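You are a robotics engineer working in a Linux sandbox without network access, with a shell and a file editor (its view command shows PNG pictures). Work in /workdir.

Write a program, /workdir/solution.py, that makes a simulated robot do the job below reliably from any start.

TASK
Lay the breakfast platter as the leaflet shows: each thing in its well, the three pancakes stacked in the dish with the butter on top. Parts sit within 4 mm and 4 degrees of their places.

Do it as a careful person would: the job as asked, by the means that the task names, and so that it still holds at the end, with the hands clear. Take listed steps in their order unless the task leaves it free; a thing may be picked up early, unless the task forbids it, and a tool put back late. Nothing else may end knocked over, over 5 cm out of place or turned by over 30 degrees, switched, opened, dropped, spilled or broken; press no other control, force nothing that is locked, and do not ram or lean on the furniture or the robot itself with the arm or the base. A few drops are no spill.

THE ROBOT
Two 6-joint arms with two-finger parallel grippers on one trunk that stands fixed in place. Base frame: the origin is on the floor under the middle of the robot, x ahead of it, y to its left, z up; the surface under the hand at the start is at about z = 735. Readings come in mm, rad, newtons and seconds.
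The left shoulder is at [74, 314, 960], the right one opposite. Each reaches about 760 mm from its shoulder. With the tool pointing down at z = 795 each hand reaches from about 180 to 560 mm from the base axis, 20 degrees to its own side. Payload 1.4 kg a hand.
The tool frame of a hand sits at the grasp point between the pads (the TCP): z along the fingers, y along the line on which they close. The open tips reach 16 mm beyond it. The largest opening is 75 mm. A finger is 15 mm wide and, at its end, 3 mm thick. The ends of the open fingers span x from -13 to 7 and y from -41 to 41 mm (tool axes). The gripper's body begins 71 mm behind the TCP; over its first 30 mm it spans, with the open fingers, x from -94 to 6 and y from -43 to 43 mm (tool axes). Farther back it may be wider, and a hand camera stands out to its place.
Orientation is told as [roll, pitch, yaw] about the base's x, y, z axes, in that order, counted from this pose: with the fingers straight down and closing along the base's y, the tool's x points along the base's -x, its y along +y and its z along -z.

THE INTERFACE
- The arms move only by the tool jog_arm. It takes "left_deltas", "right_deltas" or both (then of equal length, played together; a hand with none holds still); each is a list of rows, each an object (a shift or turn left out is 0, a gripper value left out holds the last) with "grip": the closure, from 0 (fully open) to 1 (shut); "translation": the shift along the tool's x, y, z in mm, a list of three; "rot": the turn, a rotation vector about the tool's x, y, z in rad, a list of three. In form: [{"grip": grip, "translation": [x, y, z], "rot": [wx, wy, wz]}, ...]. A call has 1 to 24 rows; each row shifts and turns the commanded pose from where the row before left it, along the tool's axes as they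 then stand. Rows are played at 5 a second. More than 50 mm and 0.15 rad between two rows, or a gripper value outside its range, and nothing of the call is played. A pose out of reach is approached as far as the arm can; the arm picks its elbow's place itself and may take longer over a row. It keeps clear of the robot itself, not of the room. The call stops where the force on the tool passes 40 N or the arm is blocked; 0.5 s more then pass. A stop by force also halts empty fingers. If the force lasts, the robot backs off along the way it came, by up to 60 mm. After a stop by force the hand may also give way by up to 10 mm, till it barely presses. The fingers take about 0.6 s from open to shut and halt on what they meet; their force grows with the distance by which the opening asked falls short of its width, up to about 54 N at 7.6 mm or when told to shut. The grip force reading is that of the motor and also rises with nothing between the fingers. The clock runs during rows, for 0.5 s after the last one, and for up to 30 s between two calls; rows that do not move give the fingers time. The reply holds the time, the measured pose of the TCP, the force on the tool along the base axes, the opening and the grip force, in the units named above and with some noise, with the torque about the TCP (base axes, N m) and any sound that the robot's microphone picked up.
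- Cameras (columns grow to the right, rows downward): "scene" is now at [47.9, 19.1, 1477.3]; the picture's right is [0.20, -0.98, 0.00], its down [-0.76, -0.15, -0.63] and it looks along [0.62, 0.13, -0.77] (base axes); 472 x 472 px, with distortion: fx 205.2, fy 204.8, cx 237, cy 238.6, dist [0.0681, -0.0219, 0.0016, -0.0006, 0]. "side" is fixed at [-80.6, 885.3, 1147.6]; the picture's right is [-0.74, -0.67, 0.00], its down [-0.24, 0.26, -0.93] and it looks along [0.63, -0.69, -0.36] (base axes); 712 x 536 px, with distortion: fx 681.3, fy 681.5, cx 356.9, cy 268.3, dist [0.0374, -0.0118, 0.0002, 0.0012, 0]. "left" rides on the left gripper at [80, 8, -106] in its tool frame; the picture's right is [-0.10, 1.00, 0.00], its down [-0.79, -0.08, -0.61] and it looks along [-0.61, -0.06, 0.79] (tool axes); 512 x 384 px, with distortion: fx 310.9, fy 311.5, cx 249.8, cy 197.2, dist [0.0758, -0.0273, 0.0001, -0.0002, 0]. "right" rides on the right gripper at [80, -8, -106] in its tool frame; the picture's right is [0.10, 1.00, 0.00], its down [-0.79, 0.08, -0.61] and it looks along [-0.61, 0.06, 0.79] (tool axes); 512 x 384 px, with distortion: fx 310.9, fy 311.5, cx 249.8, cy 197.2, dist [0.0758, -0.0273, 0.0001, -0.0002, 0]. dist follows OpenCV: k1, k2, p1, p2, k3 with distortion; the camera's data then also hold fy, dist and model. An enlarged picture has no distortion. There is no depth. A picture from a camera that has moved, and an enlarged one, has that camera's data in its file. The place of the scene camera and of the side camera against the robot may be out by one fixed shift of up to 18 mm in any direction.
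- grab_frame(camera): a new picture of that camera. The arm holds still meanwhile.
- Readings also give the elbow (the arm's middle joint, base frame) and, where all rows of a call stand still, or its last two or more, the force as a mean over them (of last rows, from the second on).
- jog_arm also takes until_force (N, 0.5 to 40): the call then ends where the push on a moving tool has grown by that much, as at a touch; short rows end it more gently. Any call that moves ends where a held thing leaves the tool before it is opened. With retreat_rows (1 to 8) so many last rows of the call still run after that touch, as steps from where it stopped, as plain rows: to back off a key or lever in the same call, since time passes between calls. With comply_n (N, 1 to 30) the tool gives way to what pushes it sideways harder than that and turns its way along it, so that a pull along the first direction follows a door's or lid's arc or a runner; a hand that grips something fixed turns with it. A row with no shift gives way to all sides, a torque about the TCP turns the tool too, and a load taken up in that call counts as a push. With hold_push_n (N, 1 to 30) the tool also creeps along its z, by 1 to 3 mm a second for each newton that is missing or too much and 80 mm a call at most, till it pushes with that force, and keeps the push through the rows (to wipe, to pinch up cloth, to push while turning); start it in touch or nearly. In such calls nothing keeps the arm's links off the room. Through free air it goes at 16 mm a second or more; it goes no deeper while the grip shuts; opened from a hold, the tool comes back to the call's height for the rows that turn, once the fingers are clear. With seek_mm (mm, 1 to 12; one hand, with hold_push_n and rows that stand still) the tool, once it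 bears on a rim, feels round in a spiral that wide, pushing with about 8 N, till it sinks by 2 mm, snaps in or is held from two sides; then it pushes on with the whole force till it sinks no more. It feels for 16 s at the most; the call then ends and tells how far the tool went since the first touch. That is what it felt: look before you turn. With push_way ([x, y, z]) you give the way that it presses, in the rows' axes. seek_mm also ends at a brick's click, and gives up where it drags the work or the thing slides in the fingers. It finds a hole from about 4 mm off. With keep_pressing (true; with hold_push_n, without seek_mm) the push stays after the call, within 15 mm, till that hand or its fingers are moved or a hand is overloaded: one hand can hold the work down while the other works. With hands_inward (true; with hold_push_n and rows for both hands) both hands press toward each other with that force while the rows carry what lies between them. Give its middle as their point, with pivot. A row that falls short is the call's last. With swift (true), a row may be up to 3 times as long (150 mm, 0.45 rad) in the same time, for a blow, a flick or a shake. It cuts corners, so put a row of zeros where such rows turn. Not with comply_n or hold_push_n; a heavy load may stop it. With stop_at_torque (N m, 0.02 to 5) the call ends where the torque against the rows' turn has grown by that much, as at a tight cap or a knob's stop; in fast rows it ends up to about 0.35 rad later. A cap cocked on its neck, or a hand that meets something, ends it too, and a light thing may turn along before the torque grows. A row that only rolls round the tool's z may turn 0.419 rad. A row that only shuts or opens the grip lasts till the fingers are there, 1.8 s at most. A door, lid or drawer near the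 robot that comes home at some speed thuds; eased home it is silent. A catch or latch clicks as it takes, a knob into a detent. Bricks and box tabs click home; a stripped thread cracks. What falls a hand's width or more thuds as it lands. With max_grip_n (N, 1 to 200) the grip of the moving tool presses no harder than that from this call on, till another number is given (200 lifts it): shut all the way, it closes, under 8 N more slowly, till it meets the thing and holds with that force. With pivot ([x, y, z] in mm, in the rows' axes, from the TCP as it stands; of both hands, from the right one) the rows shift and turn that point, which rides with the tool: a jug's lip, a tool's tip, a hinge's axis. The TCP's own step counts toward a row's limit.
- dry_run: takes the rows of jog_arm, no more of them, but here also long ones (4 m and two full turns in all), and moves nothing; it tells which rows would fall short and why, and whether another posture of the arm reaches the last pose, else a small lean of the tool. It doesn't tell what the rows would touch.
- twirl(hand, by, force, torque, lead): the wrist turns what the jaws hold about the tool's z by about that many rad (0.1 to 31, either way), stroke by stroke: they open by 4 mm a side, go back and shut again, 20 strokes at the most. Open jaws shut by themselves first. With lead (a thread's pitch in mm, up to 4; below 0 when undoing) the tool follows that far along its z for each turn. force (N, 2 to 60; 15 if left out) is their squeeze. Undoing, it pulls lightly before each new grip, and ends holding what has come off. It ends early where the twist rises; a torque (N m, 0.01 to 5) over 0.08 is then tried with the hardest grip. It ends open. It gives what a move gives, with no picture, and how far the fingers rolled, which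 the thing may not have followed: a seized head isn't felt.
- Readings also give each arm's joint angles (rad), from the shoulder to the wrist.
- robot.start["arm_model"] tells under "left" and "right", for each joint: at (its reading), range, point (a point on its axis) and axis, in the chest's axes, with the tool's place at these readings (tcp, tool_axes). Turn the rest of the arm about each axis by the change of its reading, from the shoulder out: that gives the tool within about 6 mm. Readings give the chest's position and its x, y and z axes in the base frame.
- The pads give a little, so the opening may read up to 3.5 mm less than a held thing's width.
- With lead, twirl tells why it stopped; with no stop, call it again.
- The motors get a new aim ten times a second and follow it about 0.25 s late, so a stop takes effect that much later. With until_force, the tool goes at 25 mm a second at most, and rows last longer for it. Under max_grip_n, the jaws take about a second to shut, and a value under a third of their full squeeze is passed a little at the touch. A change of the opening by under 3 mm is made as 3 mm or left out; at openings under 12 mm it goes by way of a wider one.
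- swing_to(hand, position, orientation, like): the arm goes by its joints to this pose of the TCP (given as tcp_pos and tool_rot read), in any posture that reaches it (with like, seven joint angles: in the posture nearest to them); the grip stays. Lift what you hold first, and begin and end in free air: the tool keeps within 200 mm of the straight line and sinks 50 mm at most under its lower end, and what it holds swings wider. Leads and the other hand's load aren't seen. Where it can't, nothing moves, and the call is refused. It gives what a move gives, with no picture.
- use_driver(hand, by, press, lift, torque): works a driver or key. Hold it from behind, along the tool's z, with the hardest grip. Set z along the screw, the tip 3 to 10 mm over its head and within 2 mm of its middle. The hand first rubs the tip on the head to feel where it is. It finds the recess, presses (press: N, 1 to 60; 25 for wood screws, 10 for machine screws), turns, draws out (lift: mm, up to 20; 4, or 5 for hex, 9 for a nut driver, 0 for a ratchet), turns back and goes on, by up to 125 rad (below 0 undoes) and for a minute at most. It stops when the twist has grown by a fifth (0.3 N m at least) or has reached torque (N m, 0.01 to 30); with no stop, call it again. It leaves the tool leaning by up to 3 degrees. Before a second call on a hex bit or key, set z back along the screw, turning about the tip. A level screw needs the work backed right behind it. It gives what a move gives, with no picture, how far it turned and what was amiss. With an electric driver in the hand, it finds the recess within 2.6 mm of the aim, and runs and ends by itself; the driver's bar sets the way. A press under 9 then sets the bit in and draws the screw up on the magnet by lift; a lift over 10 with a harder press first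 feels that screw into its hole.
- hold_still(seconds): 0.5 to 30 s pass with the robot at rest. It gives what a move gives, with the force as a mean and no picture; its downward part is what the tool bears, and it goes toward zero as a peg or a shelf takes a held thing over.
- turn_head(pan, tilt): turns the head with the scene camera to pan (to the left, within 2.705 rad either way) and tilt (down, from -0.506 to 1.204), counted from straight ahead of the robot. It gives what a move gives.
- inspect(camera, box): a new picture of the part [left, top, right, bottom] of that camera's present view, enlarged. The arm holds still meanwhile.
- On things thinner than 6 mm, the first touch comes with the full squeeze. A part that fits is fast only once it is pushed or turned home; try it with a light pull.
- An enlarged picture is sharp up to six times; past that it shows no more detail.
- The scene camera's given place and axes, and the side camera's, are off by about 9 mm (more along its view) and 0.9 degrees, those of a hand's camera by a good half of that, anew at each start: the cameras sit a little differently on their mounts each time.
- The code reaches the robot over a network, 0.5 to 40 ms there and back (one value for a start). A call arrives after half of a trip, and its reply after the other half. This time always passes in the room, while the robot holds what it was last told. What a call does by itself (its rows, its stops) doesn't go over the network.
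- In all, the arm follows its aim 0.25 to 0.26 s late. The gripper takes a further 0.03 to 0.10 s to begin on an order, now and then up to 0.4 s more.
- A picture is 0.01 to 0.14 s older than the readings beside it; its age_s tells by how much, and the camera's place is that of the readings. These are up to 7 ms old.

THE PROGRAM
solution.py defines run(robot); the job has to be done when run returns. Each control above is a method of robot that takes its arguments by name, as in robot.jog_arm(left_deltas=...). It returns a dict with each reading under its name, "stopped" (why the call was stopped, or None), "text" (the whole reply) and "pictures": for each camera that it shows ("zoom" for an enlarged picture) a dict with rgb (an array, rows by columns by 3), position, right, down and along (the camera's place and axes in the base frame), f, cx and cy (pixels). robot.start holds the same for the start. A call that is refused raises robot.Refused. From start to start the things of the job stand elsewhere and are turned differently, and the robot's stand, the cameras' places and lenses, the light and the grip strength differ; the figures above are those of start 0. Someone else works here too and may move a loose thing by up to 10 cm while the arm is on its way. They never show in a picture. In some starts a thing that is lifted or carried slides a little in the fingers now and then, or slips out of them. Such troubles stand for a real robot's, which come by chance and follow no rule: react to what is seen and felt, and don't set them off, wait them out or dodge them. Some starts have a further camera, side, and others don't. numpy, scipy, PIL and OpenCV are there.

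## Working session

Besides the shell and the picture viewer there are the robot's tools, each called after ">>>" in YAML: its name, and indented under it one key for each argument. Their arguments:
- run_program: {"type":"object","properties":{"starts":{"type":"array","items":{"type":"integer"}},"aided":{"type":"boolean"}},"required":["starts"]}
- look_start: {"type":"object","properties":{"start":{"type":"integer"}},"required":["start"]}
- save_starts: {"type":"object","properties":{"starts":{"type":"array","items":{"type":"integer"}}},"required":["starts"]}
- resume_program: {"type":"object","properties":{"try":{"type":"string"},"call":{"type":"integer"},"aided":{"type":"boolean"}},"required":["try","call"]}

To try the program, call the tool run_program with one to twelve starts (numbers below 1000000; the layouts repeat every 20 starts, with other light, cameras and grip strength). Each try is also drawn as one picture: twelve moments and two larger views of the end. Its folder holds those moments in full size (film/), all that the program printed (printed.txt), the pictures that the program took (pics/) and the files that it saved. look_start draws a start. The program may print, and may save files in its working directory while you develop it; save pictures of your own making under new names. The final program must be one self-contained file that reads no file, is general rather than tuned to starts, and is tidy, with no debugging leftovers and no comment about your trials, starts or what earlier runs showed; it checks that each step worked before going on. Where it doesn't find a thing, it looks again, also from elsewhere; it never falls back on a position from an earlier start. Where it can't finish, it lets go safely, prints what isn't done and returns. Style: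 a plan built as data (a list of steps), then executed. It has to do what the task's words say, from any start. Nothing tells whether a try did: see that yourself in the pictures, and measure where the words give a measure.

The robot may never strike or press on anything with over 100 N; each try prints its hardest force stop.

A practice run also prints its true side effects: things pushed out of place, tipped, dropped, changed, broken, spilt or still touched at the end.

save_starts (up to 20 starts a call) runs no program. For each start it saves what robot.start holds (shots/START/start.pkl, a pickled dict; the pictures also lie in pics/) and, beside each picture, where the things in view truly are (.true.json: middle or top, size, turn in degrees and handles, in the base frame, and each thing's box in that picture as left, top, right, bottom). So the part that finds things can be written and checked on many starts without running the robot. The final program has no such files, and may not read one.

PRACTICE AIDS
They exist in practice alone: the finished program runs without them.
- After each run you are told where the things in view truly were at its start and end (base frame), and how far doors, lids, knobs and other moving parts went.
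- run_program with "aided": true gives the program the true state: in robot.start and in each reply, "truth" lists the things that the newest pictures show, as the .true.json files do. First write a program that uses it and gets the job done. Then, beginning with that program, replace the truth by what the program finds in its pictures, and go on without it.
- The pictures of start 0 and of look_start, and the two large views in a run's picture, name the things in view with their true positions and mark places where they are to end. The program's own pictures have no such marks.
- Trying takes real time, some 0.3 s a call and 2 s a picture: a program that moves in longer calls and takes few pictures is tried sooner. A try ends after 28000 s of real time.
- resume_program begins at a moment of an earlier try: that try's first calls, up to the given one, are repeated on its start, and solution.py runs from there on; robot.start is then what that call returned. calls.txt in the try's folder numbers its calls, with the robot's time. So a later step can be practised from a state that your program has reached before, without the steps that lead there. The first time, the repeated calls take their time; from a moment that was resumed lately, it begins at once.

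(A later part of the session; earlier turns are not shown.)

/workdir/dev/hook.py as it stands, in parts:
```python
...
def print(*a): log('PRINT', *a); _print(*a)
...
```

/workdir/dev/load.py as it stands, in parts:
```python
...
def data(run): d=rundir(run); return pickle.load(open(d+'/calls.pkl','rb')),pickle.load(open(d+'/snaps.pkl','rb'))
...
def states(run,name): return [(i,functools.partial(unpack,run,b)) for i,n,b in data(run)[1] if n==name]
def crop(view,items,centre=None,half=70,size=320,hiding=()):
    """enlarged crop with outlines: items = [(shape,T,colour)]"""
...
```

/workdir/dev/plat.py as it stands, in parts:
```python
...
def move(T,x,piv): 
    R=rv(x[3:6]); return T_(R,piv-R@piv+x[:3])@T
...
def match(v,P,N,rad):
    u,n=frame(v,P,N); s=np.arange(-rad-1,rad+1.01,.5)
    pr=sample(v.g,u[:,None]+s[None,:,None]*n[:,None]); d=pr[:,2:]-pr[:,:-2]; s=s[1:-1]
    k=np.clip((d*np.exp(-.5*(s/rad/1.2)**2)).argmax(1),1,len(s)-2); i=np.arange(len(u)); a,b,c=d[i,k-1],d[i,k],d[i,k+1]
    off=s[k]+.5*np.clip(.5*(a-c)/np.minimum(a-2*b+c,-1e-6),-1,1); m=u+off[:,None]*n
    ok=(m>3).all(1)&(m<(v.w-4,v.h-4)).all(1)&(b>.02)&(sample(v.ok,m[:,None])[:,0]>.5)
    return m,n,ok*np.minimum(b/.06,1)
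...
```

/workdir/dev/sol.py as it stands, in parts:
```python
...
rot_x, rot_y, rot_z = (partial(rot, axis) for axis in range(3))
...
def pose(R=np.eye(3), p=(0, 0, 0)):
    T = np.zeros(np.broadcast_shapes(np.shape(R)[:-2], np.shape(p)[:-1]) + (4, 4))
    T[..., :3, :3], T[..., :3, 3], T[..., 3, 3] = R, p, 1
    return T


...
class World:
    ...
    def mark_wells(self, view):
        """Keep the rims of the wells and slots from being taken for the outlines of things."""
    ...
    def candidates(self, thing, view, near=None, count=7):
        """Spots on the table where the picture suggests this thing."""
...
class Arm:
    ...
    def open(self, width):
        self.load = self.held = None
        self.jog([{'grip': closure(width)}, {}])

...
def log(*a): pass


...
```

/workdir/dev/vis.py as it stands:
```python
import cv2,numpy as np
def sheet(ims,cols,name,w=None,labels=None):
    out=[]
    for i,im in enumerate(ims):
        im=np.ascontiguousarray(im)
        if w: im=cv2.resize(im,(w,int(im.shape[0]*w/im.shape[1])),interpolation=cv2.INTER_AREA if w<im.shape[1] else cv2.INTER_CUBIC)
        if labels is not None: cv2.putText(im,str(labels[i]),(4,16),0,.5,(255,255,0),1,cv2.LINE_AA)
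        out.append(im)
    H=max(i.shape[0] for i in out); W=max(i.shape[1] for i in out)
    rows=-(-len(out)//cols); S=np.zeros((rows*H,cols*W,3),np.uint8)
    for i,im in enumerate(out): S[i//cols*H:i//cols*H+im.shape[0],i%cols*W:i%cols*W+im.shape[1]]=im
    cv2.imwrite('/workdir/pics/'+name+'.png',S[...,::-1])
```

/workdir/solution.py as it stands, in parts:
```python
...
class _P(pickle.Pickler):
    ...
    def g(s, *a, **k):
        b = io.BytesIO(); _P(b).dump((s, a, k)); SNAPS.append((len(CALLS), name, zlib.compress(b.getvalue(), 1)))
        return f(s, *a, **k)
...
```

View /workdir/pics/t44.png

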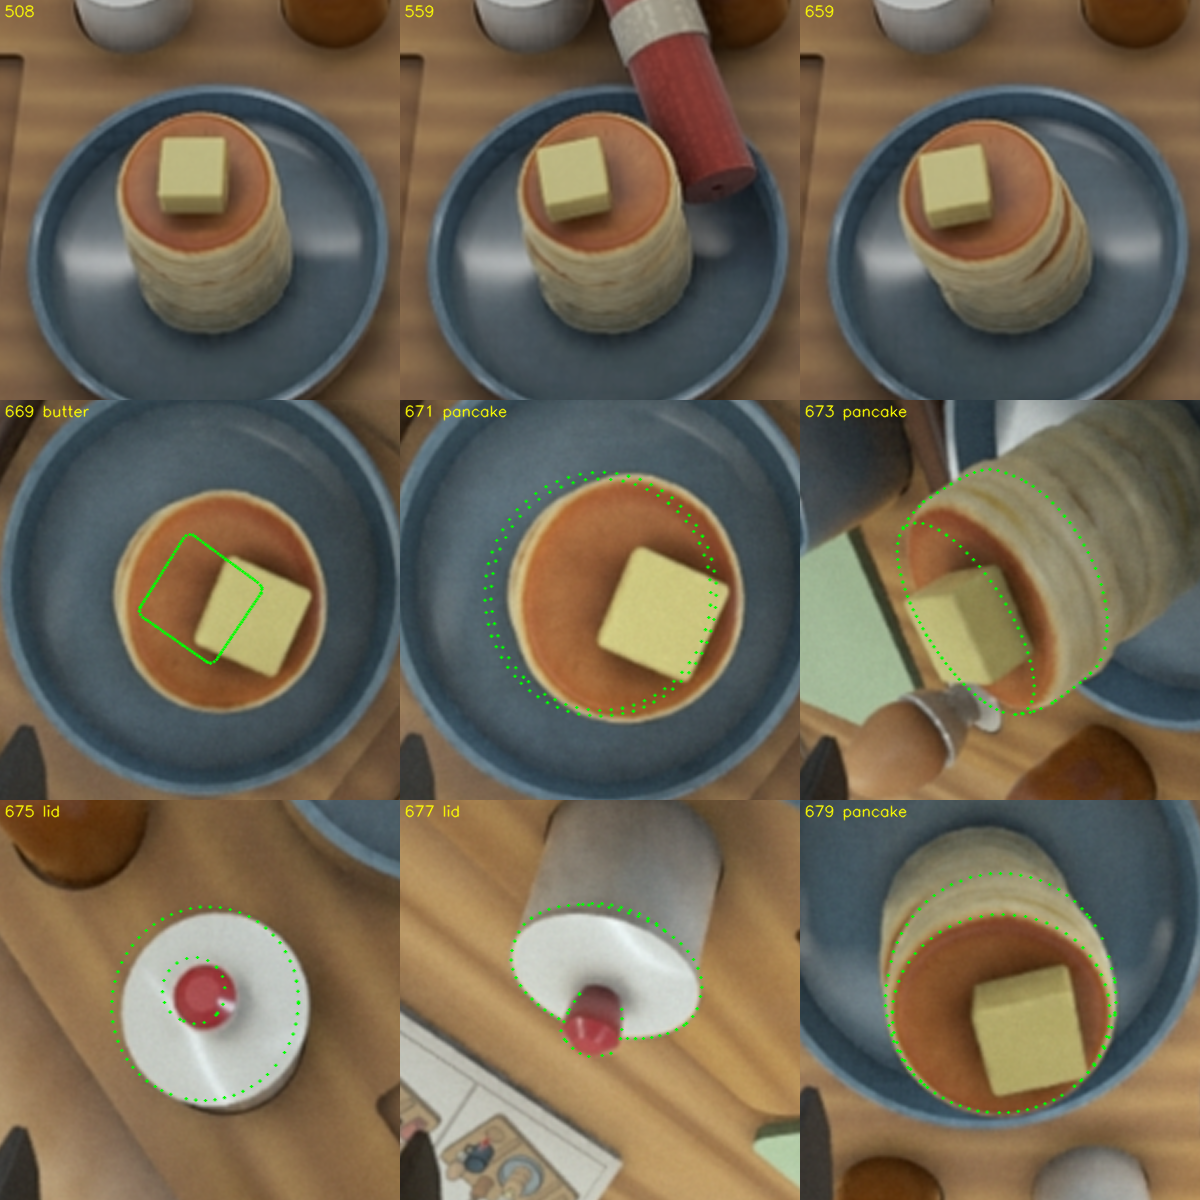

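```bash
cd /workdir/dev; grep -n "spoon\|fork\|PRINT" /workdir/runs/026_start49/log.txt | grep -v "option\|confirm" | cut -c1-150 | head -70; python - <<'E'
import re,glob,collections,numpy as np
G=collections.defaultdict(list)
for f in glob.glob('/workdir/runs/02[56]*/log.txt'):
    for l in open(f):
        m=re.match(r'\[\d+\] confirm (.*?) p\[.*? g([\d.]+) m[\d.]+ s([\d.]+) \[(.*?)\] (\S+)',l)
        if m and float(m[3])>.3: G[m[1]].append((float(m[2]),np.linalg.norm([float(x) for x in m[4].split()]),abs(float(m[5]))))
for k,v in G.items():
    v=np.array(v); ok=v[:,1]<2.5
    print(k,len(v),ok.sum(),np.percentile(v[ok,0],[2,10,25,50]).round(2),np.percentile(v[ok,2],[50,90,98]).round(1))
E
```

```text
11:[9] spot spoon p[ 330.8 -366.8  750.8] z[0. 0. 1.] g0.65 m0.91 s1.00
12:[9] spot fork p[ 330.8 -310.9  750.8] z[ 0.01 -0.    1.  ] g0.86 m0.98 s1.00
144:[208] PRINT practice drop egg cup [486.9 -89.3 835.9]
145:[208] PRINT egg cup: practice drop
276:[404] PRINT practice drop lid [ 449.5 -335.9  846.4]
277:[404] PRINT lid: practice drop
334:[480] PRINT practice drop napkin [413.3  48.2 869.6]
335:[480] PRINT napkin: practice drop
375:[531] measure spoon p[ 330.9 -367.2  750.4] z[0.01 0.   1.  ] g0.87 m0.91,0.81 s1.00,0.76
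378:[536] pick spoon right 5.80 True tilt 7.71 open 26.90 miss [-0.3  0.6 -0.9] opening 5.00 33.20
379:[538] PRINT practice drop spoon [ 378.3 -180.3  870.6]
380:[538] PRINT spoon: practice drop
390:[549] measure fork p[ 331.2 -319.6  751. ] z[-0. -0.  1.] g0.95 m0.95 s0.97
392:[551] measure fork p[ 330.1 -319.2  751.3] z[0. 0. 1.] g0.90 m0.94,0.85 s0.97,0.89
393:[551] spot spoon p[ 325.8 -312.4  769.2] z[-0.03 -1.    0.02] g0.54 m0.57 s0.99
394:[551] PRINT spoon: no way to move the spoon
395:[555] measure spoon p[ 456.4 -214.4  757.8] z[-0.   -1.    0.04] g0.98 m0.98 s0.37
396:[558] measure spoon p[ 344.1 -294.8  773.1] z[-0.13 -0.05  0.99] g0.67 m0.67 s0.77
398:[560] measure spoon p[ 353.7 -289.7  757.4] z[0.03 0.01 1.  ] g0.30 m0.30 s0.94
399:[560] missing spoon p[ 348.9 -292.1  763.2] z[0.04 0.   1.  ] g0.28 m0.28 s0.94
408:[567] spot spoon p[ 372.  -307.7  761.1] z[0.01 0.   1.  ] g0.29 m0.50 s0.95
410:[569] spot spoon p[ 304.1 -296.5  751.1] z[ 0.04  1.   -0.01] g0.70 m0.70 s1.00
411:[569] PRINT spoon: no way to move the spoon
412:[573] measure spoon p[ 372.2 -300.7  753.8] z[-0.04 -1.   -0.01] g0.83 m0.83 s1.00
413:[575] measure spoon p[ 372.3 -300.9  754.5] z[-0.04 -1.   -0.03] g0.75 m0.83,0.66 s1.00,1.00
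423:[584] measure fork p[ 330.6 -320.3  751.1] z[ 0.01 -0.    1.  ] g0.90 m0.94,0.84,0.92 s0.97,0.89,0.53
426:[589] pick fork right 0.16 False tilt 16.43 open 41.20 miss [0.8 0.  0. ] opening 19.20 30.80
428:[592] held fork p[ 463.5 -239.5  785.1] z[0.01 0.   1.  ] g0.33 m1.00 s0.10 [-0.2 -0.1 -0. ] [ 0.  -0.1  0. ]
434:[599] measure fork p[ 468.4 -238.4  750.4] z[0. 0. 1.] g0.95 m0.95 s0.73
435:[599] error spoon [   1.1 -193.6    1.6] 91.65
436:[599] PRINT spoon: no way to move the spoon
438:[603] measure spoon p[ 461.1 -242.1  767.9] z[ 0.01 -1.   -0.02] g0.77 m0.77 s0.87
439:[606] measure spoon p[ 304.3 -299.8  752.2] z[-0.03  0.02  1.  ] g0.60 m0.51,0.68 s0.77,0.88
448:[615] measure spoon p[ 372.  -300.4  755.5] z[-0.04 -1.   -0.  ] g0.82 m0.82 s1.00
450:[617] measure spoon p[ 468.8 -243.7  754.7] z[-0.   -0.01  1.  ] g0.97 m0.97 s0.49
452:[619] measure spoon p[ 403.  -236.4  770.2] z[0.06 0.08 0.99] g0.52 m0.52 s0.60
455:[621] measure fork p[ 464.6 -244.8  781.6] z[0.19 0.04 0.98] g0.73 m0.73 s1.00
456:[624] measure fork p[ 304.4 -299.1  752.2] z[-0.03  0.06  1.  ] g1.00 m1.00,1.00 s0.19,0.27
457:[626] measure spoon p[ 401.7 -240.4  751. ] z[0.01 0.01 1.  ] g0.65 m0.77,0.56 s0.69,0.91
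458:[628] measure spoon p[ 402.1 -240.5  750.8] z[0.01 0.01 1.  ] g0.69 m0.77,0.56,0.80 s0.69,0.91,0.67
461:[638] pick spoon right 7.58 False tilt 7.53 open 41.20 miss [0.3 0.5 0.5] opening 19.20 26.40
462:[642] held spoon p[234.9 113.2 777.7] z[ 0. -0.  1.] g0.56 m0.56 s0.59 [-0.1 -0.4  0. ] [ 0.  -0.2 -0.5]
467:[651] measure spoon p[238.6 111.9 742.8] z[-0. -0.  1.] g0.66 m0.66 s0.65
468:[651] error spoon [-132.6  219.2  -10.1] 88.75
469:[654] measure fork p[ 304.7 -296.5  752.2] z[-0.03  0.06  1.  ] g0.78 m1.00,1.00,0.53 s0.19,0.31,0.43
470:[656] measure fork p[ 359.6 -214.3  755.4] z[-0.01 -1.   -0.02] g0.82 m0.82 s0.46
471:[656] PRINT fork: no way to move the fork
473:[660] measure fork p[ 411.1 -208.9  744.1] z[-0.   -0.01  1.  ] g0.66 m0.66 s0.49
475:[662] measure fork p[ 412.1 -194.1  741.1] z[-0.08  0.01  1.  ] g0.18 m0.50,0.58 s0.40,1.00
476:[662] missing fork p[ 409.6 -194.6  741.6] z[-0.04 -0.    1.  ] g0.05 m0.54 s1.00
487:[674] measure spoon p[322.8 182.8 744.4] z[-0. -0.  1.] g0.66 m0.66 s0.32
489:[676] measure spoon p[258.3 207.4 756.2] z[1.   0.01 0.02] g0.60 m0.60 s1.00
490:[676] spot fork p[242.3 180.3 736.5] z[-0.05 -0.02  1.  ] g0.96 m0.96 s1.00
491:[676] PRINT fork: no way to move the spoon
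493:[681] measure spoon p[239.8 184.9 756.3] z[ 0.99  0.02 -0.11] g0.74 m0.74 s1.00
495:[683] measure spoon p[239.7 201.2 762.8] z[ 1.    0.02 -0.05] g0.61 m0.56,0.67 s1.00,1.00
504:[692] measure spoon p[399.1 154.5 779.4] z[-0.   -0.01  1.  ] g0.66 m0.66 s0.46
506:[696] measure spoon p[250.5 169.6 751.8] z[-0.16  0.02  0.99] g0.89 m0.89 s0.78
508:[698] measure spoon p[254.7 172.2 752.2] z[-0.02 -0.02  1.  ] g0.27 m0.27 s1.00
509:[698] missing spoon p[254.2 171.7 753.1] z[-0.02 -0.02  1.  ] g0.29 m0.29 s1.00
512:[698] spot spoon p[237.1 177.6 756.1] z[1.   0.03 0.09] g0.69 m0.69 s1.00
513:[698] PRINT fork: no way to move the spoon
515:[702] measure spoon p[238.2 183.7 758. ] z[ 1.    0.01 -0.08] g0.79 m0.79 s1.00
516:[706] measure spoon p[239.1 182.  757. ] z[ 1.   -0.03 -0.01] g0.57 m0.66,0.48 s1.00,1.00
526:[716] measure spoon p[238.6 183.8 758.3] z[ 1.    0.01 -0.  ] g0.78 m0.78 s1.00
528:[718] measure spoon p[240.3 124.4 749.6] z[-0.   -0.08  1.  ] g0.52 m0.44,0.60 s1.00,1.00
530:[720] measure spoon p[240.3 181.3 750.3] z[ 0.04 -0.05  1.  ] g0.71 m0.69,0.63,0.85 s1.00,1.00,0.76
533:[727] pick spoon left -0.88 False tilt 2.61 open 41.20 miss [-0.   0.2 -0.5] opening 18.90 26.20
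535:[730] held spoon p[379.  278.4 790.3] z[-0.01 -0.01  1.  ] g0.61 m0.61 s0.62 [-0.3  0.7  0.1] [ 0.   0.9 -0.3]
541:[741] measure spoon p[382.1 277.4 751. ] z[-0.   -0.01  1.  ] g0.92 m0.92 s0.77
cruet 104 90 [0.4  0.74 0.79 0.86] [0.2 0.8 2.2]
cup 107 103 [0.85 0.9  0.91 0.96] [0.5 1.  1.3]
egg 106 106 [0.6  0.63 0.66 0.72] [0.2 0.5 0.7]
pot 30 30 [0.83 0.87 0.88 0.9 ] [0.1 0.5 0.8]
egg cup 31 30 [0.81 0.85 0.86 0.88] [0.1 0.3 0.4]
napkin 103 102 [0.68 0.71 0.79 0.86] [0.1 0.4 0.8]
dish 7 7 [0.95 0.96 0.97 0.97] [0.2 1.  1.2]
lid 107 106 [0.87 0.9  0.9  0.92] [0.2 0.3 0.5]
pancake 57 55 [0.67 0.84 0.84 0.9 ] [0.3 0.5 0.6]
spoon 105 105 [0.43 0.72 0.78 0.84] [0.2 3.  3.3]
butter 86 84 [0.57 0.88 0.99 0.99] [0.2 0.7 1.3]
fork 100 96 [0.33 0.9  0.95 0.96] [0.  0.7 1.5]
```

```bash
cd /workdir/dev; cat > t49.py <<'E'
from load import *
run='026_49'
ims=[];lab=[]
calls=data(run)[0][1]
def truth(i,kind):
    for j in range(i,0,-1):
        for t in calls[j-1][2].get('truth',[]):
            if kind in t['name']: return t
for i,f in states(run,'measure'):
    if 547<i<622:
        job,(t,v)=f(); ims.append(crop(v,[(t.shape,t.pose,(0,255,0))],half=130,size=400)); lab.append('%d %s'%(i,t.kind))
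        print(i,truth(i,'spoon'))
vis.sheet(ims[:12],4,'t49',w=380,labels=lab)
E
python t49.py | cut -c1-260 | head -8
```

```text
549 {'name': 'egg spoon', 'centre': [376.0, -312.0, 755.0], 'size': [28.0, 152.0, 16.0], 'yaw': -3.0, 'tilt': 90, 'foot_top_z': [739.0, 772.0]}
551 {'name': 'egg spoon', 'centre': [376.0, -312.0, 755.0], 'size': [28.0, 152.0, 16.0], 'yaw': -3.0, 'tilt': 90, 'foot_top_z': [739.0, 772.0]}
555 {'name': 'egg spoon', 'centre': [376.0, -312.0, 755.0], 'size': [28.0, 152.0, 16.0], 'yaw': -3.0, 'tilt': 90, 'foot_top_z': [739.0, 772.0]}
558 {'name': 'egg spoon', 'centre': [376.0, -312.0, 755.0], 'size': [28.0, 152.0, 16.0], 'yaw': -3.0, 'tilt': 90, 'foot_top_z': [739.0, 772.0]}
560 {'name': 'egg spoon', 'centre': [376.0, -312.0, 755.0], 'size': [28.0, 152.0, 16.0], 'yaw': -3.0, 'tilt': 90, 'foot_top_z': [739.0, 772.0]}
573 {'name': 'egg spoon', 'centre': [376.0, -312.0, 755.0], 'size': [28.0, 152.0, 16.0], 'yaw': -3.0, 'tilt': 90, 'foot_top_z': [739.0, 772.0]}
575 {'name': 'egg spoon', 'centre': [376.0, -312.0, 755.0], 'size': [28.0, 152.0, 16.0], 'yaw': -3.0, 'tilt': 90, 'foot_top_z': [739.0, 772.0]}
584 {'name': 'egg spoon', 'centre': [376.0, -312.0, 755.0], 'size': [28.0, 152.0, 16.0], 'yaw': -3.0, 'tilt': 90, 'foot_top_z': [739.0, 772.0]}
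```

View /workdir/pics/t49.png

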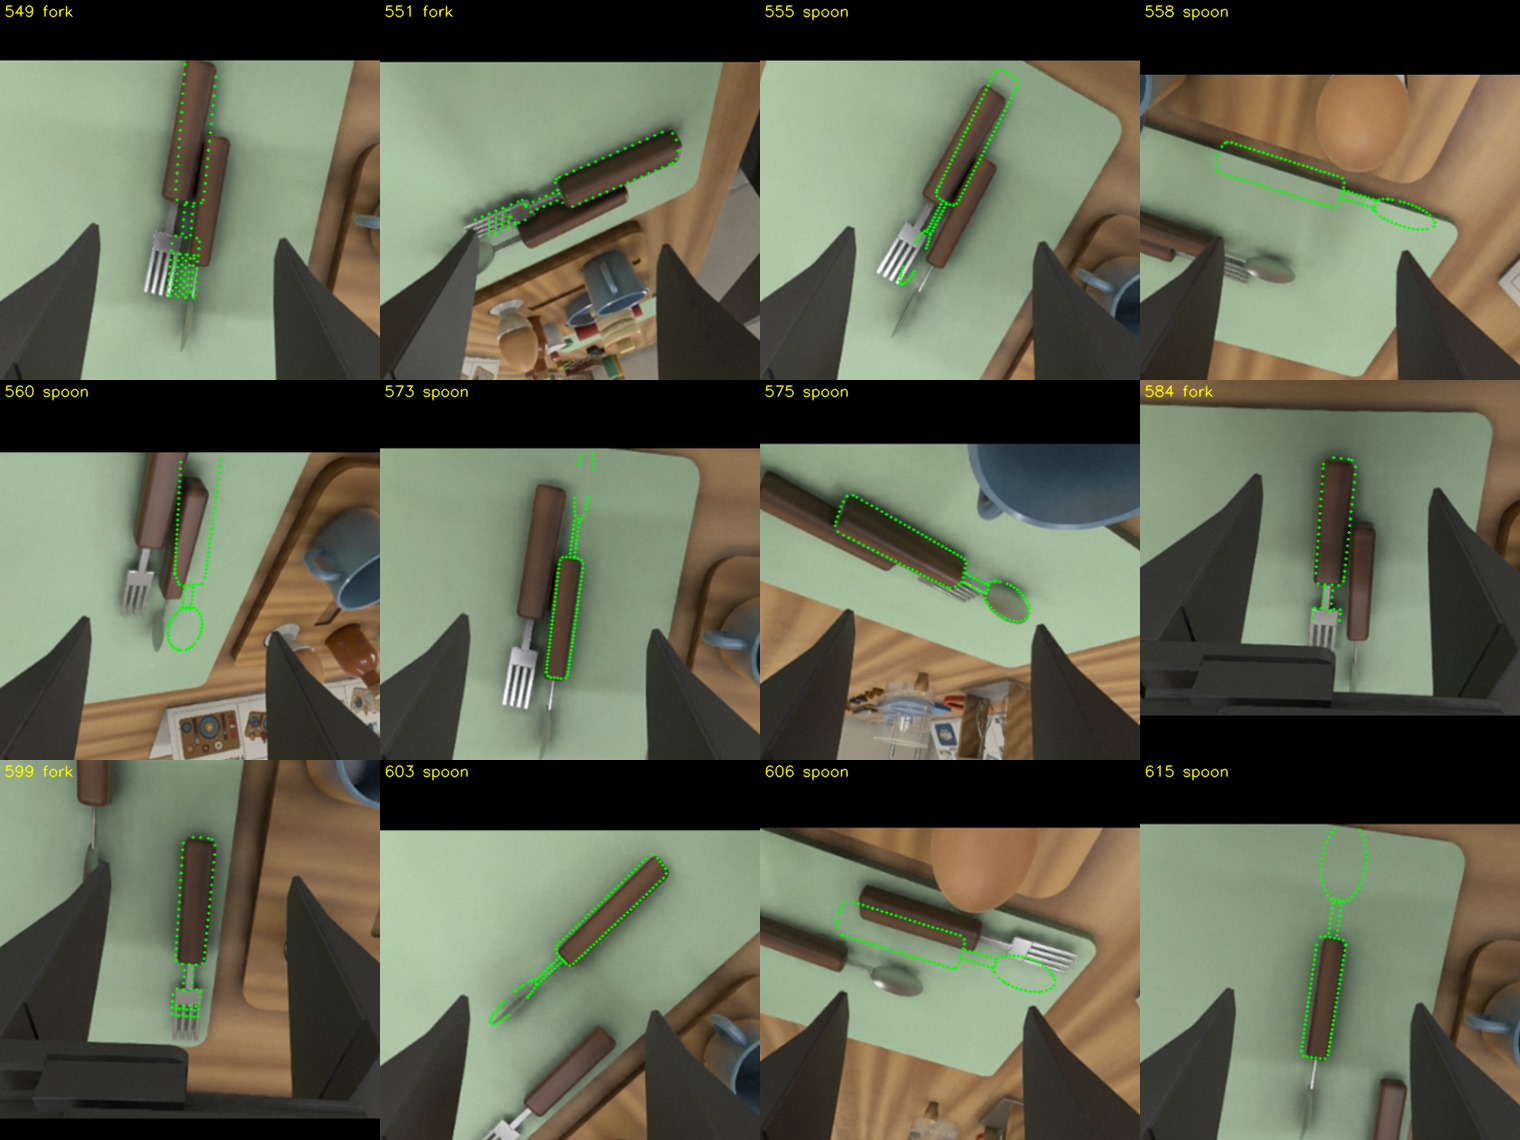

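```bash
cd /workdir/dev; cat nw1.py; python nw1.py 026_55 026_57 026_44 | cut -c1-200 | head -20; cat src/d_vision.py | sed -n 95,201p
```

```text
from load import *
from cmp import local_truth
import re
ims=[];labels=[]
for run in sys.argv[1:]:
    calls=data(run)[0][1]; seen=set()
    for l in open(rundir(run)+'/log.txt'):
        m=re.match(r'\[(\d+)\] PRINT (.*?): no way to move the (.*)',l)
        if not m or (m[3]) in seen: continue
        seen.add(m[3]); i=int(m[1])
        cands=[(j,f) for j,f in states(run,'approach') if j<=i]; j,f=cands[-1]; job,(thing,step)=f()
        ms=[(k,g) for k,g in states(run,'measure') if j<k<=i]
        if ms:
            job,a=ms[-1][1](); [job.world.mark_wells(v) for v in a[0].views]; job.measure(*a); thing=a[0]
        w=job.world; P=w.platter; loc=P[:3,:3].T@(thing.pose[:3,3]-np.r_[P[:2,3],0]); c,t=min(local_truth(calls,i,thing.kind),key=lambda x:np.linalg.norm(x[0]-loc))
        print(run,i,m[2],'/',m[3],'believed',loc.round(),thing.pose[:3,2],'yaw %.0f'%np.degrees(heading(thing.pose)-heading(P)),'true',c.round(),t['tilt'],t['yaw'],'views',[v.camera for v in thing.views],'world',thing.pose[:3,3].round())
        if thing.views: ims.append(crop(thing.views[-1],[(thing.shape,thing.pose,(255,0,0))],half=max(70,thing.shape.radius*1.4),size=360)); labels.append(f'{run} {i}')
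vis.sheet(ims,4,'nw1',labels=labels)
026_55 297 cruet / cruet believed [ 340. -626.  756.] [-0.05  1.   -0.01] yaw 5 true [ 235. -211.  756.] 90 -73.0 views ['right'] world [ 664. -635.  756.]
026_57 286 cruet / cruet believed [ 289. -292.  756.] [ 0.85 -0.53 -0.01] yaw 58 true [ 289. -291.  756.] 90 -124.0 views ['scene'] world [ 752. -194.  756.]
026_44 323 cruet / cruet believed [-198. -356.  771.] [ 0.3  -0.88  0.37] yaw 8 true [ -33. -330.  763.] 105 -143.0 views ['left'] world [ 170. -282.  771.]
    own = [apply(T, shape.vertices)[shape.faces]]
    seen = view.sees(points + .1 * across, own, 2.5) | view.sees(points - .1 * across, own, 2.5)
    in_picture = view.contains(view.project(points))
    whole = seen.sum() + .8 * (~in_picture).sum()
    seen[seen] = view.sees(points[seen], hiding)
    return points[seen], along[seen], keys[seen], seen.sum() / max(whole, 1)


def find_edges(view, points, along, keys, reach):
    """Search across each model edge for the picture's edge, within about `reach` mm.

    Returns the direction of the search, how far the edge lies that way, and its strength.
    A key tells how the tone has to change in that direction; where it is zero, any change will do.
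    """
    across = unit(np.cross(along, points - view.pose[:3, 3]))
    uv = view.project(points)
    step = view.project(points + .1 * across) - uv
    scale = np.linalg.norm(step, axis=1) / .1 + 1e-6
    tangent = unit(view.project(points + .1 * along) - uv)
    span = np.maximum(reach * scale, 1.5)
    pitch = np.maximum(span / 12, .5)
    s = np.arange(-16, 17) * pitch[:, None]
    line = uv[:, None] + s[..., None] * unit(step)[:, None]
    profile = sum(sample(view.tone, line + k * tangent[:, None]) for k in (-1.5, 0, 1.5)) / 3
    change, s, keyed = profile[:, 2:] - profile[:, :-2], s[:, 1:-1], keys.any(1)
    strength = np.where(keyed[:, None], (change * keys[:, None]).sum(-1), np.linalg.norm(change * CONTRAST, axis=-1))
    peak = np.pad((strength[:, 1:-1] >= strength[:, :-2]) & (strength[:, 1:-1] > strength[:, 2:]), ((0, 0), (1, 1)))
    merit = peak * np.sqrt(np.maximum(strength, 0)) * np.exp(-.5 * (s / span[:, None]) ** 2)
    i, k = np.arange(len(uv)), np.clip(merit.argmax(1), 1, s.shape[1] - 2)
    a, b, c = strength[i, k - 1], strength[i, k], strength[i, k + 1]
    offset = s[i, k] + pitch * np.clip(.5 * (a - c) / np.minimum(a - 2 * b + c, -1e-6), -1, 1)
    uv = uv + offset[:, None] * unit(step)
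    found = (merit.max(1) > 0) & view.contains(uv)
    if view.taken is not None:
        found &= keyed | (sample(view.taken, uv) == 0)
    return across, offset / scale, np.maximum(b, 0) * found


def clearness(strength):
    return np.clip((strength - .012) / .04, 0, 1)


@dataclass
class Fit:
    pose: np.ndarray
    information: np.ndarray     # inverse covariance of a twist about the pose's origin
    match: list                 # for each view, the share of the edges in sight that were found
    sight: list                 # for each view, the share of the edges that are in sight
    closeness: float            # 1 if every edge lies exactly on the picture's
    contrast: float             # how strong the picture's edges are where the model's lie
    colour: float = 0.          # of a thing: how well its colours agree, 0 to 1
    grade: float = 0.           # of a thing: outline and colours together, 0 to 1

    @property
    def merit(self):
        return self.grade + .5 * self.closeness


def fit_edges(T, views, edges_of, reaches, prior=None):
    """Move T until the model's edges lie on those of the pictures.

    edges_of(T, view) gives (points, directions, keys, share in sight);
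    prior(T) gives weighted rows (A, b) of further equations A x = b for the twist x.
    """
    shifts = np.zeros((len(views), 3))
    for reach in reaches:
        about, terms, sight = T[:3, 3], [], []
        for view, shift in zip(views, shifts):
            points, along, keys, share = edges_of(shifted(T, shift), view)
            sight.append(share)
            if len(points) < 6:
                terms.append((np.zeros((1, 6)), np.zeros(1), np.zeros(1), np.ones(1)))
                continue
            across, offset, strength = find_edges(view, points, along, keys, reach)
            J = np.c_[across, np.cross(points - shift - about, across)]
            terms.append((J, offset + across @ shift, strength, view.mm_per_pixel(points)))
        A, b = prior(T) if prior else (np.zeros((0, 6)), np.zeros(0))
        x = np.zeros(6)
        for softness in (1, .5, .3, .3):
            H, g, parts = A.T @ A + np.diag([.003] * 3 + [4.] * 3), A.T @ b, []
            for view, shift, (J, offset, strength, pixel) in zip(views, shifts, terms):
                miss = (offset - J @ x - J[:, :3] @ shift) / (softness * reach + .3 * pixel)
                weighted = J.T * (clearness(strength) / (1 + miss ** 2) ** 2 / (.3 + .1 * reach + pixel) ** 2)
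                Hv, gv = weighted @ J, weighted @ offset
                K = np.linalg.inv(Hv[:3, :3] + np.eye(3) / view.slack ** 2 * (len(views) > 1 or prior is not None or 1e6))
                H, g = H + Hv - Hv[:, :3] @ K @ Hv[:3], g + gv - Hv[:, :3] @ K @ gv[:3]
                parts.append((K, Hv, gv))
            x = np.linalg.solve(H, g)
            shifts = np.array([K @ (gv[:3] - Hv[:3] @ x) for K, Hv, gv in parts])
        T = twisted(T, x, about)
    misses = [(np.abs(offset - J @ x - J[:, :3] @ shift) / (.45 + .7 * pixel), strength)
              for shift, (J, offset, strength, pixel) in zip(shifts, terms)]
    match = [np.mean(clearness(strength) * (miss < 1)) for miss, strength in misses]
    closeness = np.mean([np.mean(clearness(strength) / (1 + 16 * miss ** 2)) for miss, strength in misses])
    contrast = np.mean([np.mean(np.sqrt(strength) * np.exp(-1.5 * miss ** 2)) for miss, strength in misses])
    return Fit(T, H, match, sight, closeness, contrast)


def best_of(fits):
    return max(fits, key=lambda fit: fit.merit)


def pull_toward(T, goal, mm, rad):
    """Equations that keep T near a goal."""
    weights = np.repeat([1 / mm, 1 / rad], 3)
    return np.diag(weights), weights * twist_between(T, goal, T[:3, 3])
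```

View /workdir/pics/nw1.png

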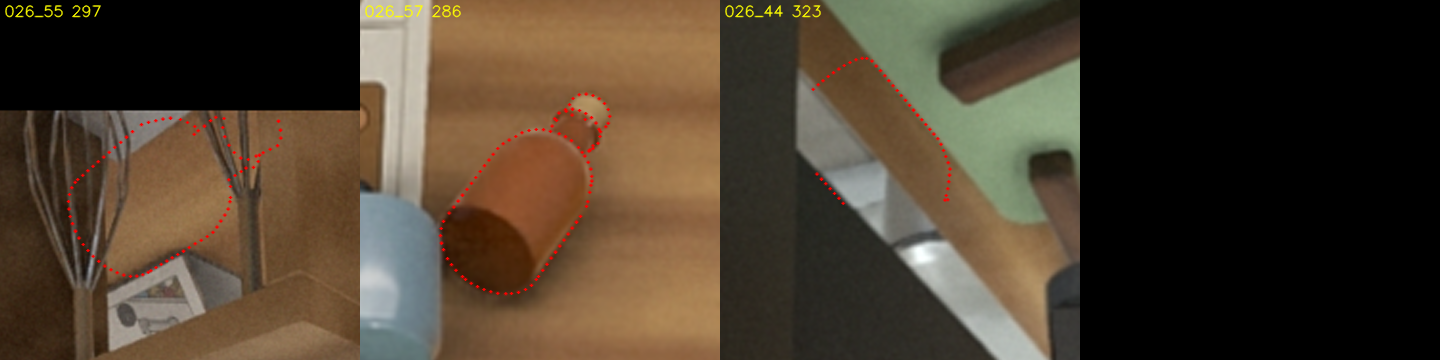

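```bash
cd /workdir/dev; grep -n "cruet\|PRINT" /workdir/runs/026_start55/log.txt | grep -v "option\|confirm" | cut -c1-140 | head -50; echo; grep -n "cruet\|PRINT" /workdir/runs/026_start44/log.txt | grep -v "option\|confirm" | cut -c1-140 | sed -n 5,24p; cat cmp.py | head -30
```

```text
13:[9] spot cruet p[ 561.4 -366.8  755.5] z[ 0.99 -0.1  -0.01] g0.73 m0.73 s1.00
123:[197] PRINT practice drop butter [389.1 165.4 860.9]
124:[197] PRINT butter: practice drop
179:[270] measure cruet p[ 562.2 -367.8  755.7] z[ 1.  -0.1 -0. ] g0.82 m0.73,0.91 s1.00,1.00
182:[282] pick cruet right 7.44 False tilt 22.14 open 63.60 miss [-0.3  0.   1.4] opening 41.00 30.20
183:[284] PRINT practice drop cruet [ 557.3 -110.   897.9]
184:[284] PRINT cruet: practice drop
195:[293] spot cruet p[ 616.4 -536.9  755.8] z[ 0.75 -0.66  0.  ] g0.50 m0.52 s1.00
196:[297] measure cruet p[ 664.2 -635.5  756. ] z[-0.05  1.   -0.01] g0.61 m0.61 s0.87
197:[297] PRINT cruet: no way to move the cruet
198:[299] PRINT cruet: no way to move the cruet
199:[301] PRINT cruet: no way to move the cruet
200:[303] PRINT cruet: no way to move the cruet
232:[351] PRINT practice drop egg [393.7 -22.6 853.6]
233:[351] PRINT egg: practice drop
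302:[437] PRINT practice drop cup [ 366.5 -168.8  893.8]
303:[437] PRINT cup: practice drop
443:[589] PRINT cruet: no way to move the cruet
444:[589] PRINT cruet: no way to move the cruet
445:[589] PRINT cruet: no way to move the cruet
446:[589] PRINT cruet: no way to move the cruet
447:[589] PRINT cruet: no way to move the cruet
457:[595] PRINT cruet: no way to move the cruet
458:[595] PRINT cruet: no way to move the cruet
459:[595] PRINT cruet: no way to move the cruet
460:[595] PRINT cruet: no way to move the cruet
461:[595] PRINT cruet: no way to move the cruet
471:[601] PRINT Not in its place: cruet

190:[267] PRINT practice drop cruet [ 515.4 -278.3  816. ]
191:[267] PRINT cruet: practice drop
208:[281] spot cruet p[ 541.4 -309.5  768.3] z[0.98 0.15 0.12] g0.63 m0.68 s1.00
209:[285] measure cruet p[ 554.3 -314.9  753.7] z[1.   0.09 0.01] g0.73 m0.63,0.84 s1.00,1.00
212:[293] pick cruet right 7.83 False tilt 9.38 open 63.60 miss [-0.5  0.3  0.9] opening 41.00 30.70
213:[296] held cruet p[ 332.1 -247.2  805. ] z[ 0.86 -0.51 -0.  ] g0.86 m0.86 s0.85 [-0.8  0.4 -0.2] [0.1 0.7 0.3]
218:[311] measure cruet p[370.6 -81.6 785.6] z[0.01 0.89 0.46] g0.65 m0.97 s0.20
219:[311] error cruet [ -73.6 -112.4   -4.4] 62.92
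221:[315] measure cruet p[ 335.4 -254.5  762.7] z[ 1.   -0.06 -0.  ] g0.72 m0.72 s1.00
222:[319] measure cruet p[281.9 -94.5 796.7] z[0.03 0.11 0.99] g0.69 m0.70 s0.29
224:[323] measure cruet p[ 170.5 -281.8  770.6] z[ 0.3  -0.88  0.37] g0.60 m0.60 s0.43
225:[323] PRINT cruet: no way to move the cruet
226:[329] measure cruet p[ 161.2 -282.8  767.2] z[ 0.15 -0.94  0.29] g0.35 m0.35 s0.82
227:[329] missing cruet p[ 161.2 -282.8  767.3] z[ 0.16 -0.94  0.29] g0.39 m0.39 s0.81
238:[336] spot cruet p[ 335.8 -256.6  764.1] z[ 0.84 -0.46 -0.29] g0.58 m0.68 s1.00
239:[338] measure cruet p[ 335.6 -257.4  763.5] z[ 0.84 -0.46 -0.29] g0.73 m0.69,0.78 s1.00,1.00
242:[343] pick cruet right 7.57 False tilt 1.89 open 63.60 miss [-1.1  0.5 -0.1] opening 41.00 30.10
243:[347] held cruet p[ 374.6 -255.8  800.1] z[0.   1.   0.01] g0.83 m0.83 s0.84 [-0.6  0.4  0.1] [ 0.  -0.5  0.1]
249:[359] measure cruet p[ 373.  -255.9  763.9] z[0.01 1.   0.01] g0.72 m0.72 s1.00
250:[359] error cruet [ -71.2 -286.7  -26.1] 89.45
"""python cmp.py 019 [limit] : measured poses against truth, in the platter's frame"""
from load import *
import re,collections
NAMES={'dish':'blue pancake dish','pancake':'mini pancake','butter':'butter cube','egg cup':'white egg cup','egg':'boiled egg','cup':'blue coffee cup','cruet':'corked syrup cruet','pot':'white jam pot','lid':'jam pot lid','napkin':'rolled red napkin','fork':'dessert fork','spoon':'egg spoon'}
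def truth_at(calls,i,name):
    for j in list(range(i-1,-1,-1)):
        ts=[t for t in calls[j][2].get('truth') or [] if t['name']==name]
        if ts: return ts
def local_truth(calls,i,kind):
    P=truth_at(calls,i,'breakfast platter')[0]; R=rot_z(np.radians(P['yaw']+90)); out=[]
    for t in truth_at(calls,i,NAMES[kind]):
        c=np.array(t['centre']); 
        if kind=='cup': c=c-10*np.array([np.cos(np.radians(t['yaw'])),np.sin(np.radians(t['yaw'])),0])
        out.append((R.T@(c-np.r_[P['centre'][:2],0]),t))
    return out
def rows(run):
    (start,calls),snaps=data(run); P=unpack(run,[b for i,n,b in snaps if n=='approach'][0])[0].world.platter
    for l in open(rundir(run)+'/log.txt'):
        m=re.match(r'\[(\d+)\] +(measure|held) (.*?) p\[(.*?)\] z\[(.*?)\] g(\S+) m(\S+)',l)
        if not m: continue
        i=int(m[1]); p=np.array(m[4].split(),float); z=np.array(m[5].split(),float)
        loc=P[:3,:3].T@(p-np.r_[P[:2,3],0]); c,t=min(local_truth(calls,i,m[3]),key=lambda x:np.linalg.norm(x[0]-loc))
        onp=abs(loc[1])<180
        yield i,m[2]+('+' if onp else ''),m[3],loc-c,np.degrees(np.arctan2(np.hypot(*z[:2]),z[2])),t['tilt'],float(m[6]),m[7].count(',')+1
if __name__=='__main__':
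    lim=float(sys.argv[2]) if len(sys.argv)>2 else 3; S=collections.defaultdict(list)
    for d in sorted(glob.glob(f'/workdir/runs/{sys.argv[1].replace("_","_start")}'+('' if '_' in sys.argv[1] else '*'))):
        run=d.split('/')[-1].replace('start','')
        for i,w,k,e,tilt,tt,g,n in rows(run):
            if np.linalg.norm(e)<8: S[k,w].append(e)
```

```bash
cd /workdir/dev; cat > t55.py <<'E'
from load import *
ims=[];lab=[]
for run,lo,hi in (('026_55',285,300),('026_44',305,325)):
  for name in ('spot','measure'):
    for i,f in states(run,name):
        if lo<i<hi:
            job,(t,v)=f()
            if t.kind!='cruet': continue
            c=np.array([580,-248,756.]) if run=='026_55' else np.array([335,-255,763.])
            ims.append(crop(v,[(t.shape,t.pose,(0,255,0))] if t.pose is not None else [],centre=c,half=150,size=400)); lab.append('%s %d %s'%(run,i,name))
vis.sheet(ims[:8],4,'t55',w=380,labels=lab)
E
python t55.py; sed -n 184,196p /workdir/runs/026_start55/log.txt | cut -c1-150
```

```text
[284] PRINT cruet: practice drop
[293] anchor [-0.1 -0.1  0. ] [-0.  -0.1 -0. ]
[293] confirm butter p[304.    2.9 830.6] z[0. 0. 1.] g1.00 m1.00 s1.00 [ 0.2 -0.2  0. ] 0.11
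[293] confirm cup p[ 452.5 -261.7  772.5] z[-0.  0.  1.] g0.96 m0.96 s1.00 [ 0.1  0.2 -0. ] 0.01
[293] confirm egg cup p[ 400.9 -135.   764.2] z[-0.  0.  1.] g0.91 m0.91 s1.00 [ 0.1 -0.1 -0. ] -0.09
[293] confirm pot p[ 417.2 -389.5  762.8] z[ 0. -0.  1.] g0.99 m0.99 s1.00 [-0.1  0.4 -0. ] 0.02
[293] confirm egg p[267.3 205.7 761. ] z[ 0.34  0.87 -0.35] g1.00 m1.00 s1.00 [0.5 0.1 0. ] 0.12
[293] confirm napkin p[ 273.4 -239.6  758.9] z[ 1.   -0.03 -0.  ] g0.69 m0.69 s1.00 [ 0.1  0.1 -0. ] 0.05
[293] confirm lid p[ 219.1 -427.9  756.7] z[-0.   -0.02  1.  ] g0.96 m0.96 s1.00 [ 0.2  0.  -0. ] -0.12
[293] confirm fork p[ 270.5 -300.3  750.8] z[0. 0. 1.] g0.95 m0.95 s1.00 [ 0.   0.1 -0. ] 0.03
[293] confirm spoon p[ 269.3 -356.1  750.8] z[ 0. -0.  1.] g0.93 m0.93 s1.00 [ 0.2  0.1 -0. ] 0.07
[293] spot cruet p[ 616.4 -536.9  755.8] z[ 0.75 -0.66  0.  ] g0.50 m0.52 s1.00
[297] measure cruet p[ 664.2 -635.5  756. ] z[-0.05  1.   -0.01] g0.61 m0.61 s0.87
```

View /workdir/pics/t55.png

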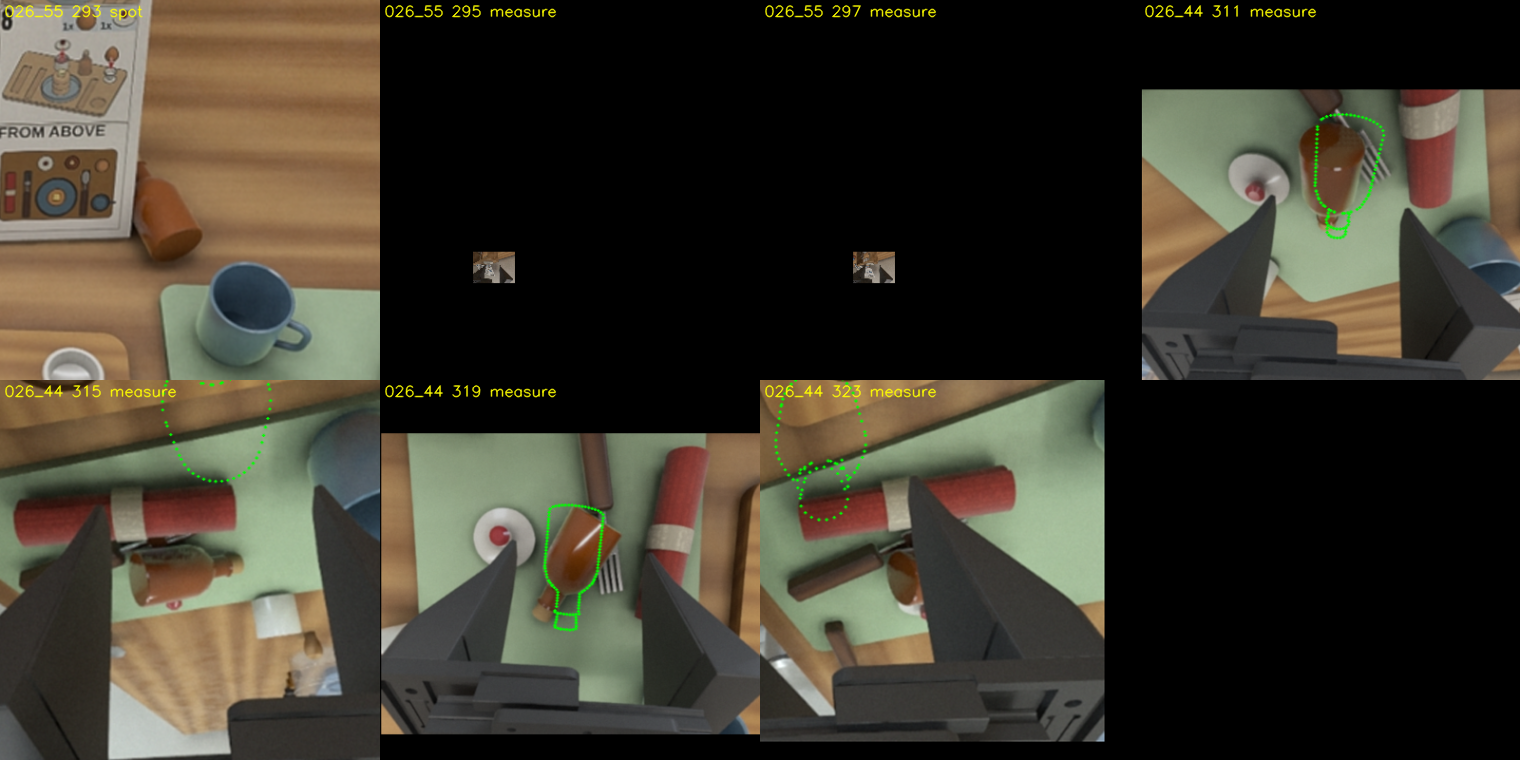

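```bash
cd /workdir/dev; grep -n "fork\|spoon" /workdir/runs/026_start44/log.txt | head -12 | cut -c1-150; cat > t44b.py <<'E'
from load import *
run='026_44'
calls=data(run)[0][1]
i,f=[(i,f) for i,f in states(run,'pick') if 285<i<296][0]
job,(t,move)=f(); print(i,move.target[:3,3],move.target[:3,2])
for o in job.world.things:
    if o.kind in('fork','spoon'): print(o.kind,o.pose[:3,3],o.pose[:3,0])
for j in (9,270,281,311):
  print(j,[(t['name'],t['centre'],t['yaw']) for t in calls[j-1][2].get('truth') or [] if t['name'] in('dessert fork','egg spoon')])
ims=[]
for i,f in states(run,'spot'):
    job,(t,v)=f()
    if t.kind=='egg' and i<12 or (t.kind=='cruet' and 270<i<290):
        ims.append(crop(v,[(o.shape,o.pose,(0,255,0)) for o in job.world.things if o.kind in('fork','spoon') and o.pose is not None],centre=np.array([280,-290,750.]),half=150,size=600))
vis.sheet(ims,2,'t44b',w=600)
E
python t44b.py
```

```text
11:[9] spot spoon p[ 213.4 -399.2  751.3] z[-0.02  0.    1.  ] g0.90 m0.95 s1.00
12:[9] spot fork p[ 553.7 -509.3  742.9] z[ 0. -0.  1.] g0.11 m0.24 s1.00
48:[76] confirm spoon p[ 213.3 -399.2  751.3] z[-0.02  0.01  1.  ] g0.95 m0.95 s1.00 [-0.1 -0.   0. ] 0.01
49:[76] spot fork p[ 277.6 -236.6  750.9] z[0. 0. 1.] g0.45 m0.45 s1.00
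50:[78] spot fork p[ 213.5 -396.9  769. ] z[-1.   -0.04 -0.03] g0.45 m0.45 s1.00
51:[80] spot fork p[ 167.5 -290.4  744.6] z[-1.   -0.04  0.  ] g0.31 m0.69 s0.35
53:[82] spot fork p[253.9  90.  762.5] z[-0.99 -0.01 -0.14] g0.64 m0.64 s1.00
196:[276] confirm fork p[252.1  88.1 762.5] z[-0.99 -0.02 -0.14] g0.18 m0.51 s1.00 [-1.7 -1.9 -0. ] 0.77
198:[278] measure fork p[259.9  90.7 757. ] z[-1.    0.06  0.01] g0.52 m0.52 s0.93
200:[281] measure fork p[260.1  91.2 762.8] z[-1.    0.06 -0.  ] g0.47 m0.54,0.54 s0.93,0.96
201:[281] missing fork p[259.9  88.  759.3] z[-1.    0.06 -0.01] g0.48 m0.59 s0.97
206:[281] confirm spoon p[ 213.4 -399.1  751.3] z[-0.02  0.    1.  ] g0.95 m0.95 s1.00 [0.  0.1 0. ] 0.03Traceback (most recent call last):
  File "/workdir/dev/t44b.py", line 4, in <module>
    i,f=[(i,f) for i,f in states(run,'pick') if 285<i<296][0]
        ~~~~~~~~~~~~~~~~~~~~~~~~~~~~~~~~~~~~~~~~~~~~~~~~~~^^^
IndexError: list index out of range
```

View /workdir/pics/t44b.png

```text
The path /workdir/pics/t44b.png does not exist. Please provide a valid path.
```

```bash
cd /workdir/dev; cat > t44b.py <<'E'
from load import *
run='026_44'
calls=data(run)[0][1]
ims=[];lab=[]
for i,f in states(run,'spot'):
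    job,(t,v)=f()
    if t.kind=='fork' and i<90:
        w=job.world; w.mark_wells(v)
        c=w.candidates(t,v); print(i,c.round().tolist())
        T=pose(rot_z(0.),(278.1,-232.5,750.9))
        ims.append(crop(v,[(o.shape,o.pose,(0,255,0)) for o in job.world.things if o.pose is not None and np.linalg.norm(o.pose[:2,3]-(280,-260))<200],centre=np.array([280,-260,750.] if i<81 else [254,90,755.]),half=150,size=500)); lab.append(str(i))
vis.sheet(ims,3,'t44b',w=500,labels=lab)
E
python t44b.py
```

```text
9 [[236.0, -240.0, 751.0], [556.0, -520.0, 751.0], [332.0, -120.0, 751.0], [264.0, -116.0, 751.0], [580.0, -464.0, 751.0], [456.0, -124.0, 751.0], [552.0, -436.0, 751.0]]
76 [[236.0, -240.0, 751.0], [556.0, -520.0, 751.0], [332.0, -120.0, 751.0], [264.0, -116.0, 751.0], [580.0, -464.0, 751.0], [456.0, -124.0, 751.0], [552.0, -436.0, 751.0]]
78 [[240.0, -396.0, 751.0], [312.0, -392.0, 751.0], [192.0, -400.0, 751.0], [236.0, -440.0, 751.0], [192.0, -436.0, 751.0], [356.0, -384.0, 751.0], [164.0, -320.0, 751.0]]
80 [[224.0, -240.0, 751.0], [328.0, -124.0, 751.0], [372.0, -120.0, 751.0], [164.0, -184.0, 751.0], [244.0, -72.0, 751.0], [160.0, -96.0, 751.0], [160.0, -64.0, 751.0]]
82 [[248.0, 84.0, 751.0], [248.0, 136.0, 751.0], [248.0, 12.0, 751.0], [164.0, 8.0, 751.0], [244.0, -56.0, 751.0], [160.0, -44.0, 751.0], [212.0, 20.0, 751.0]]
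```

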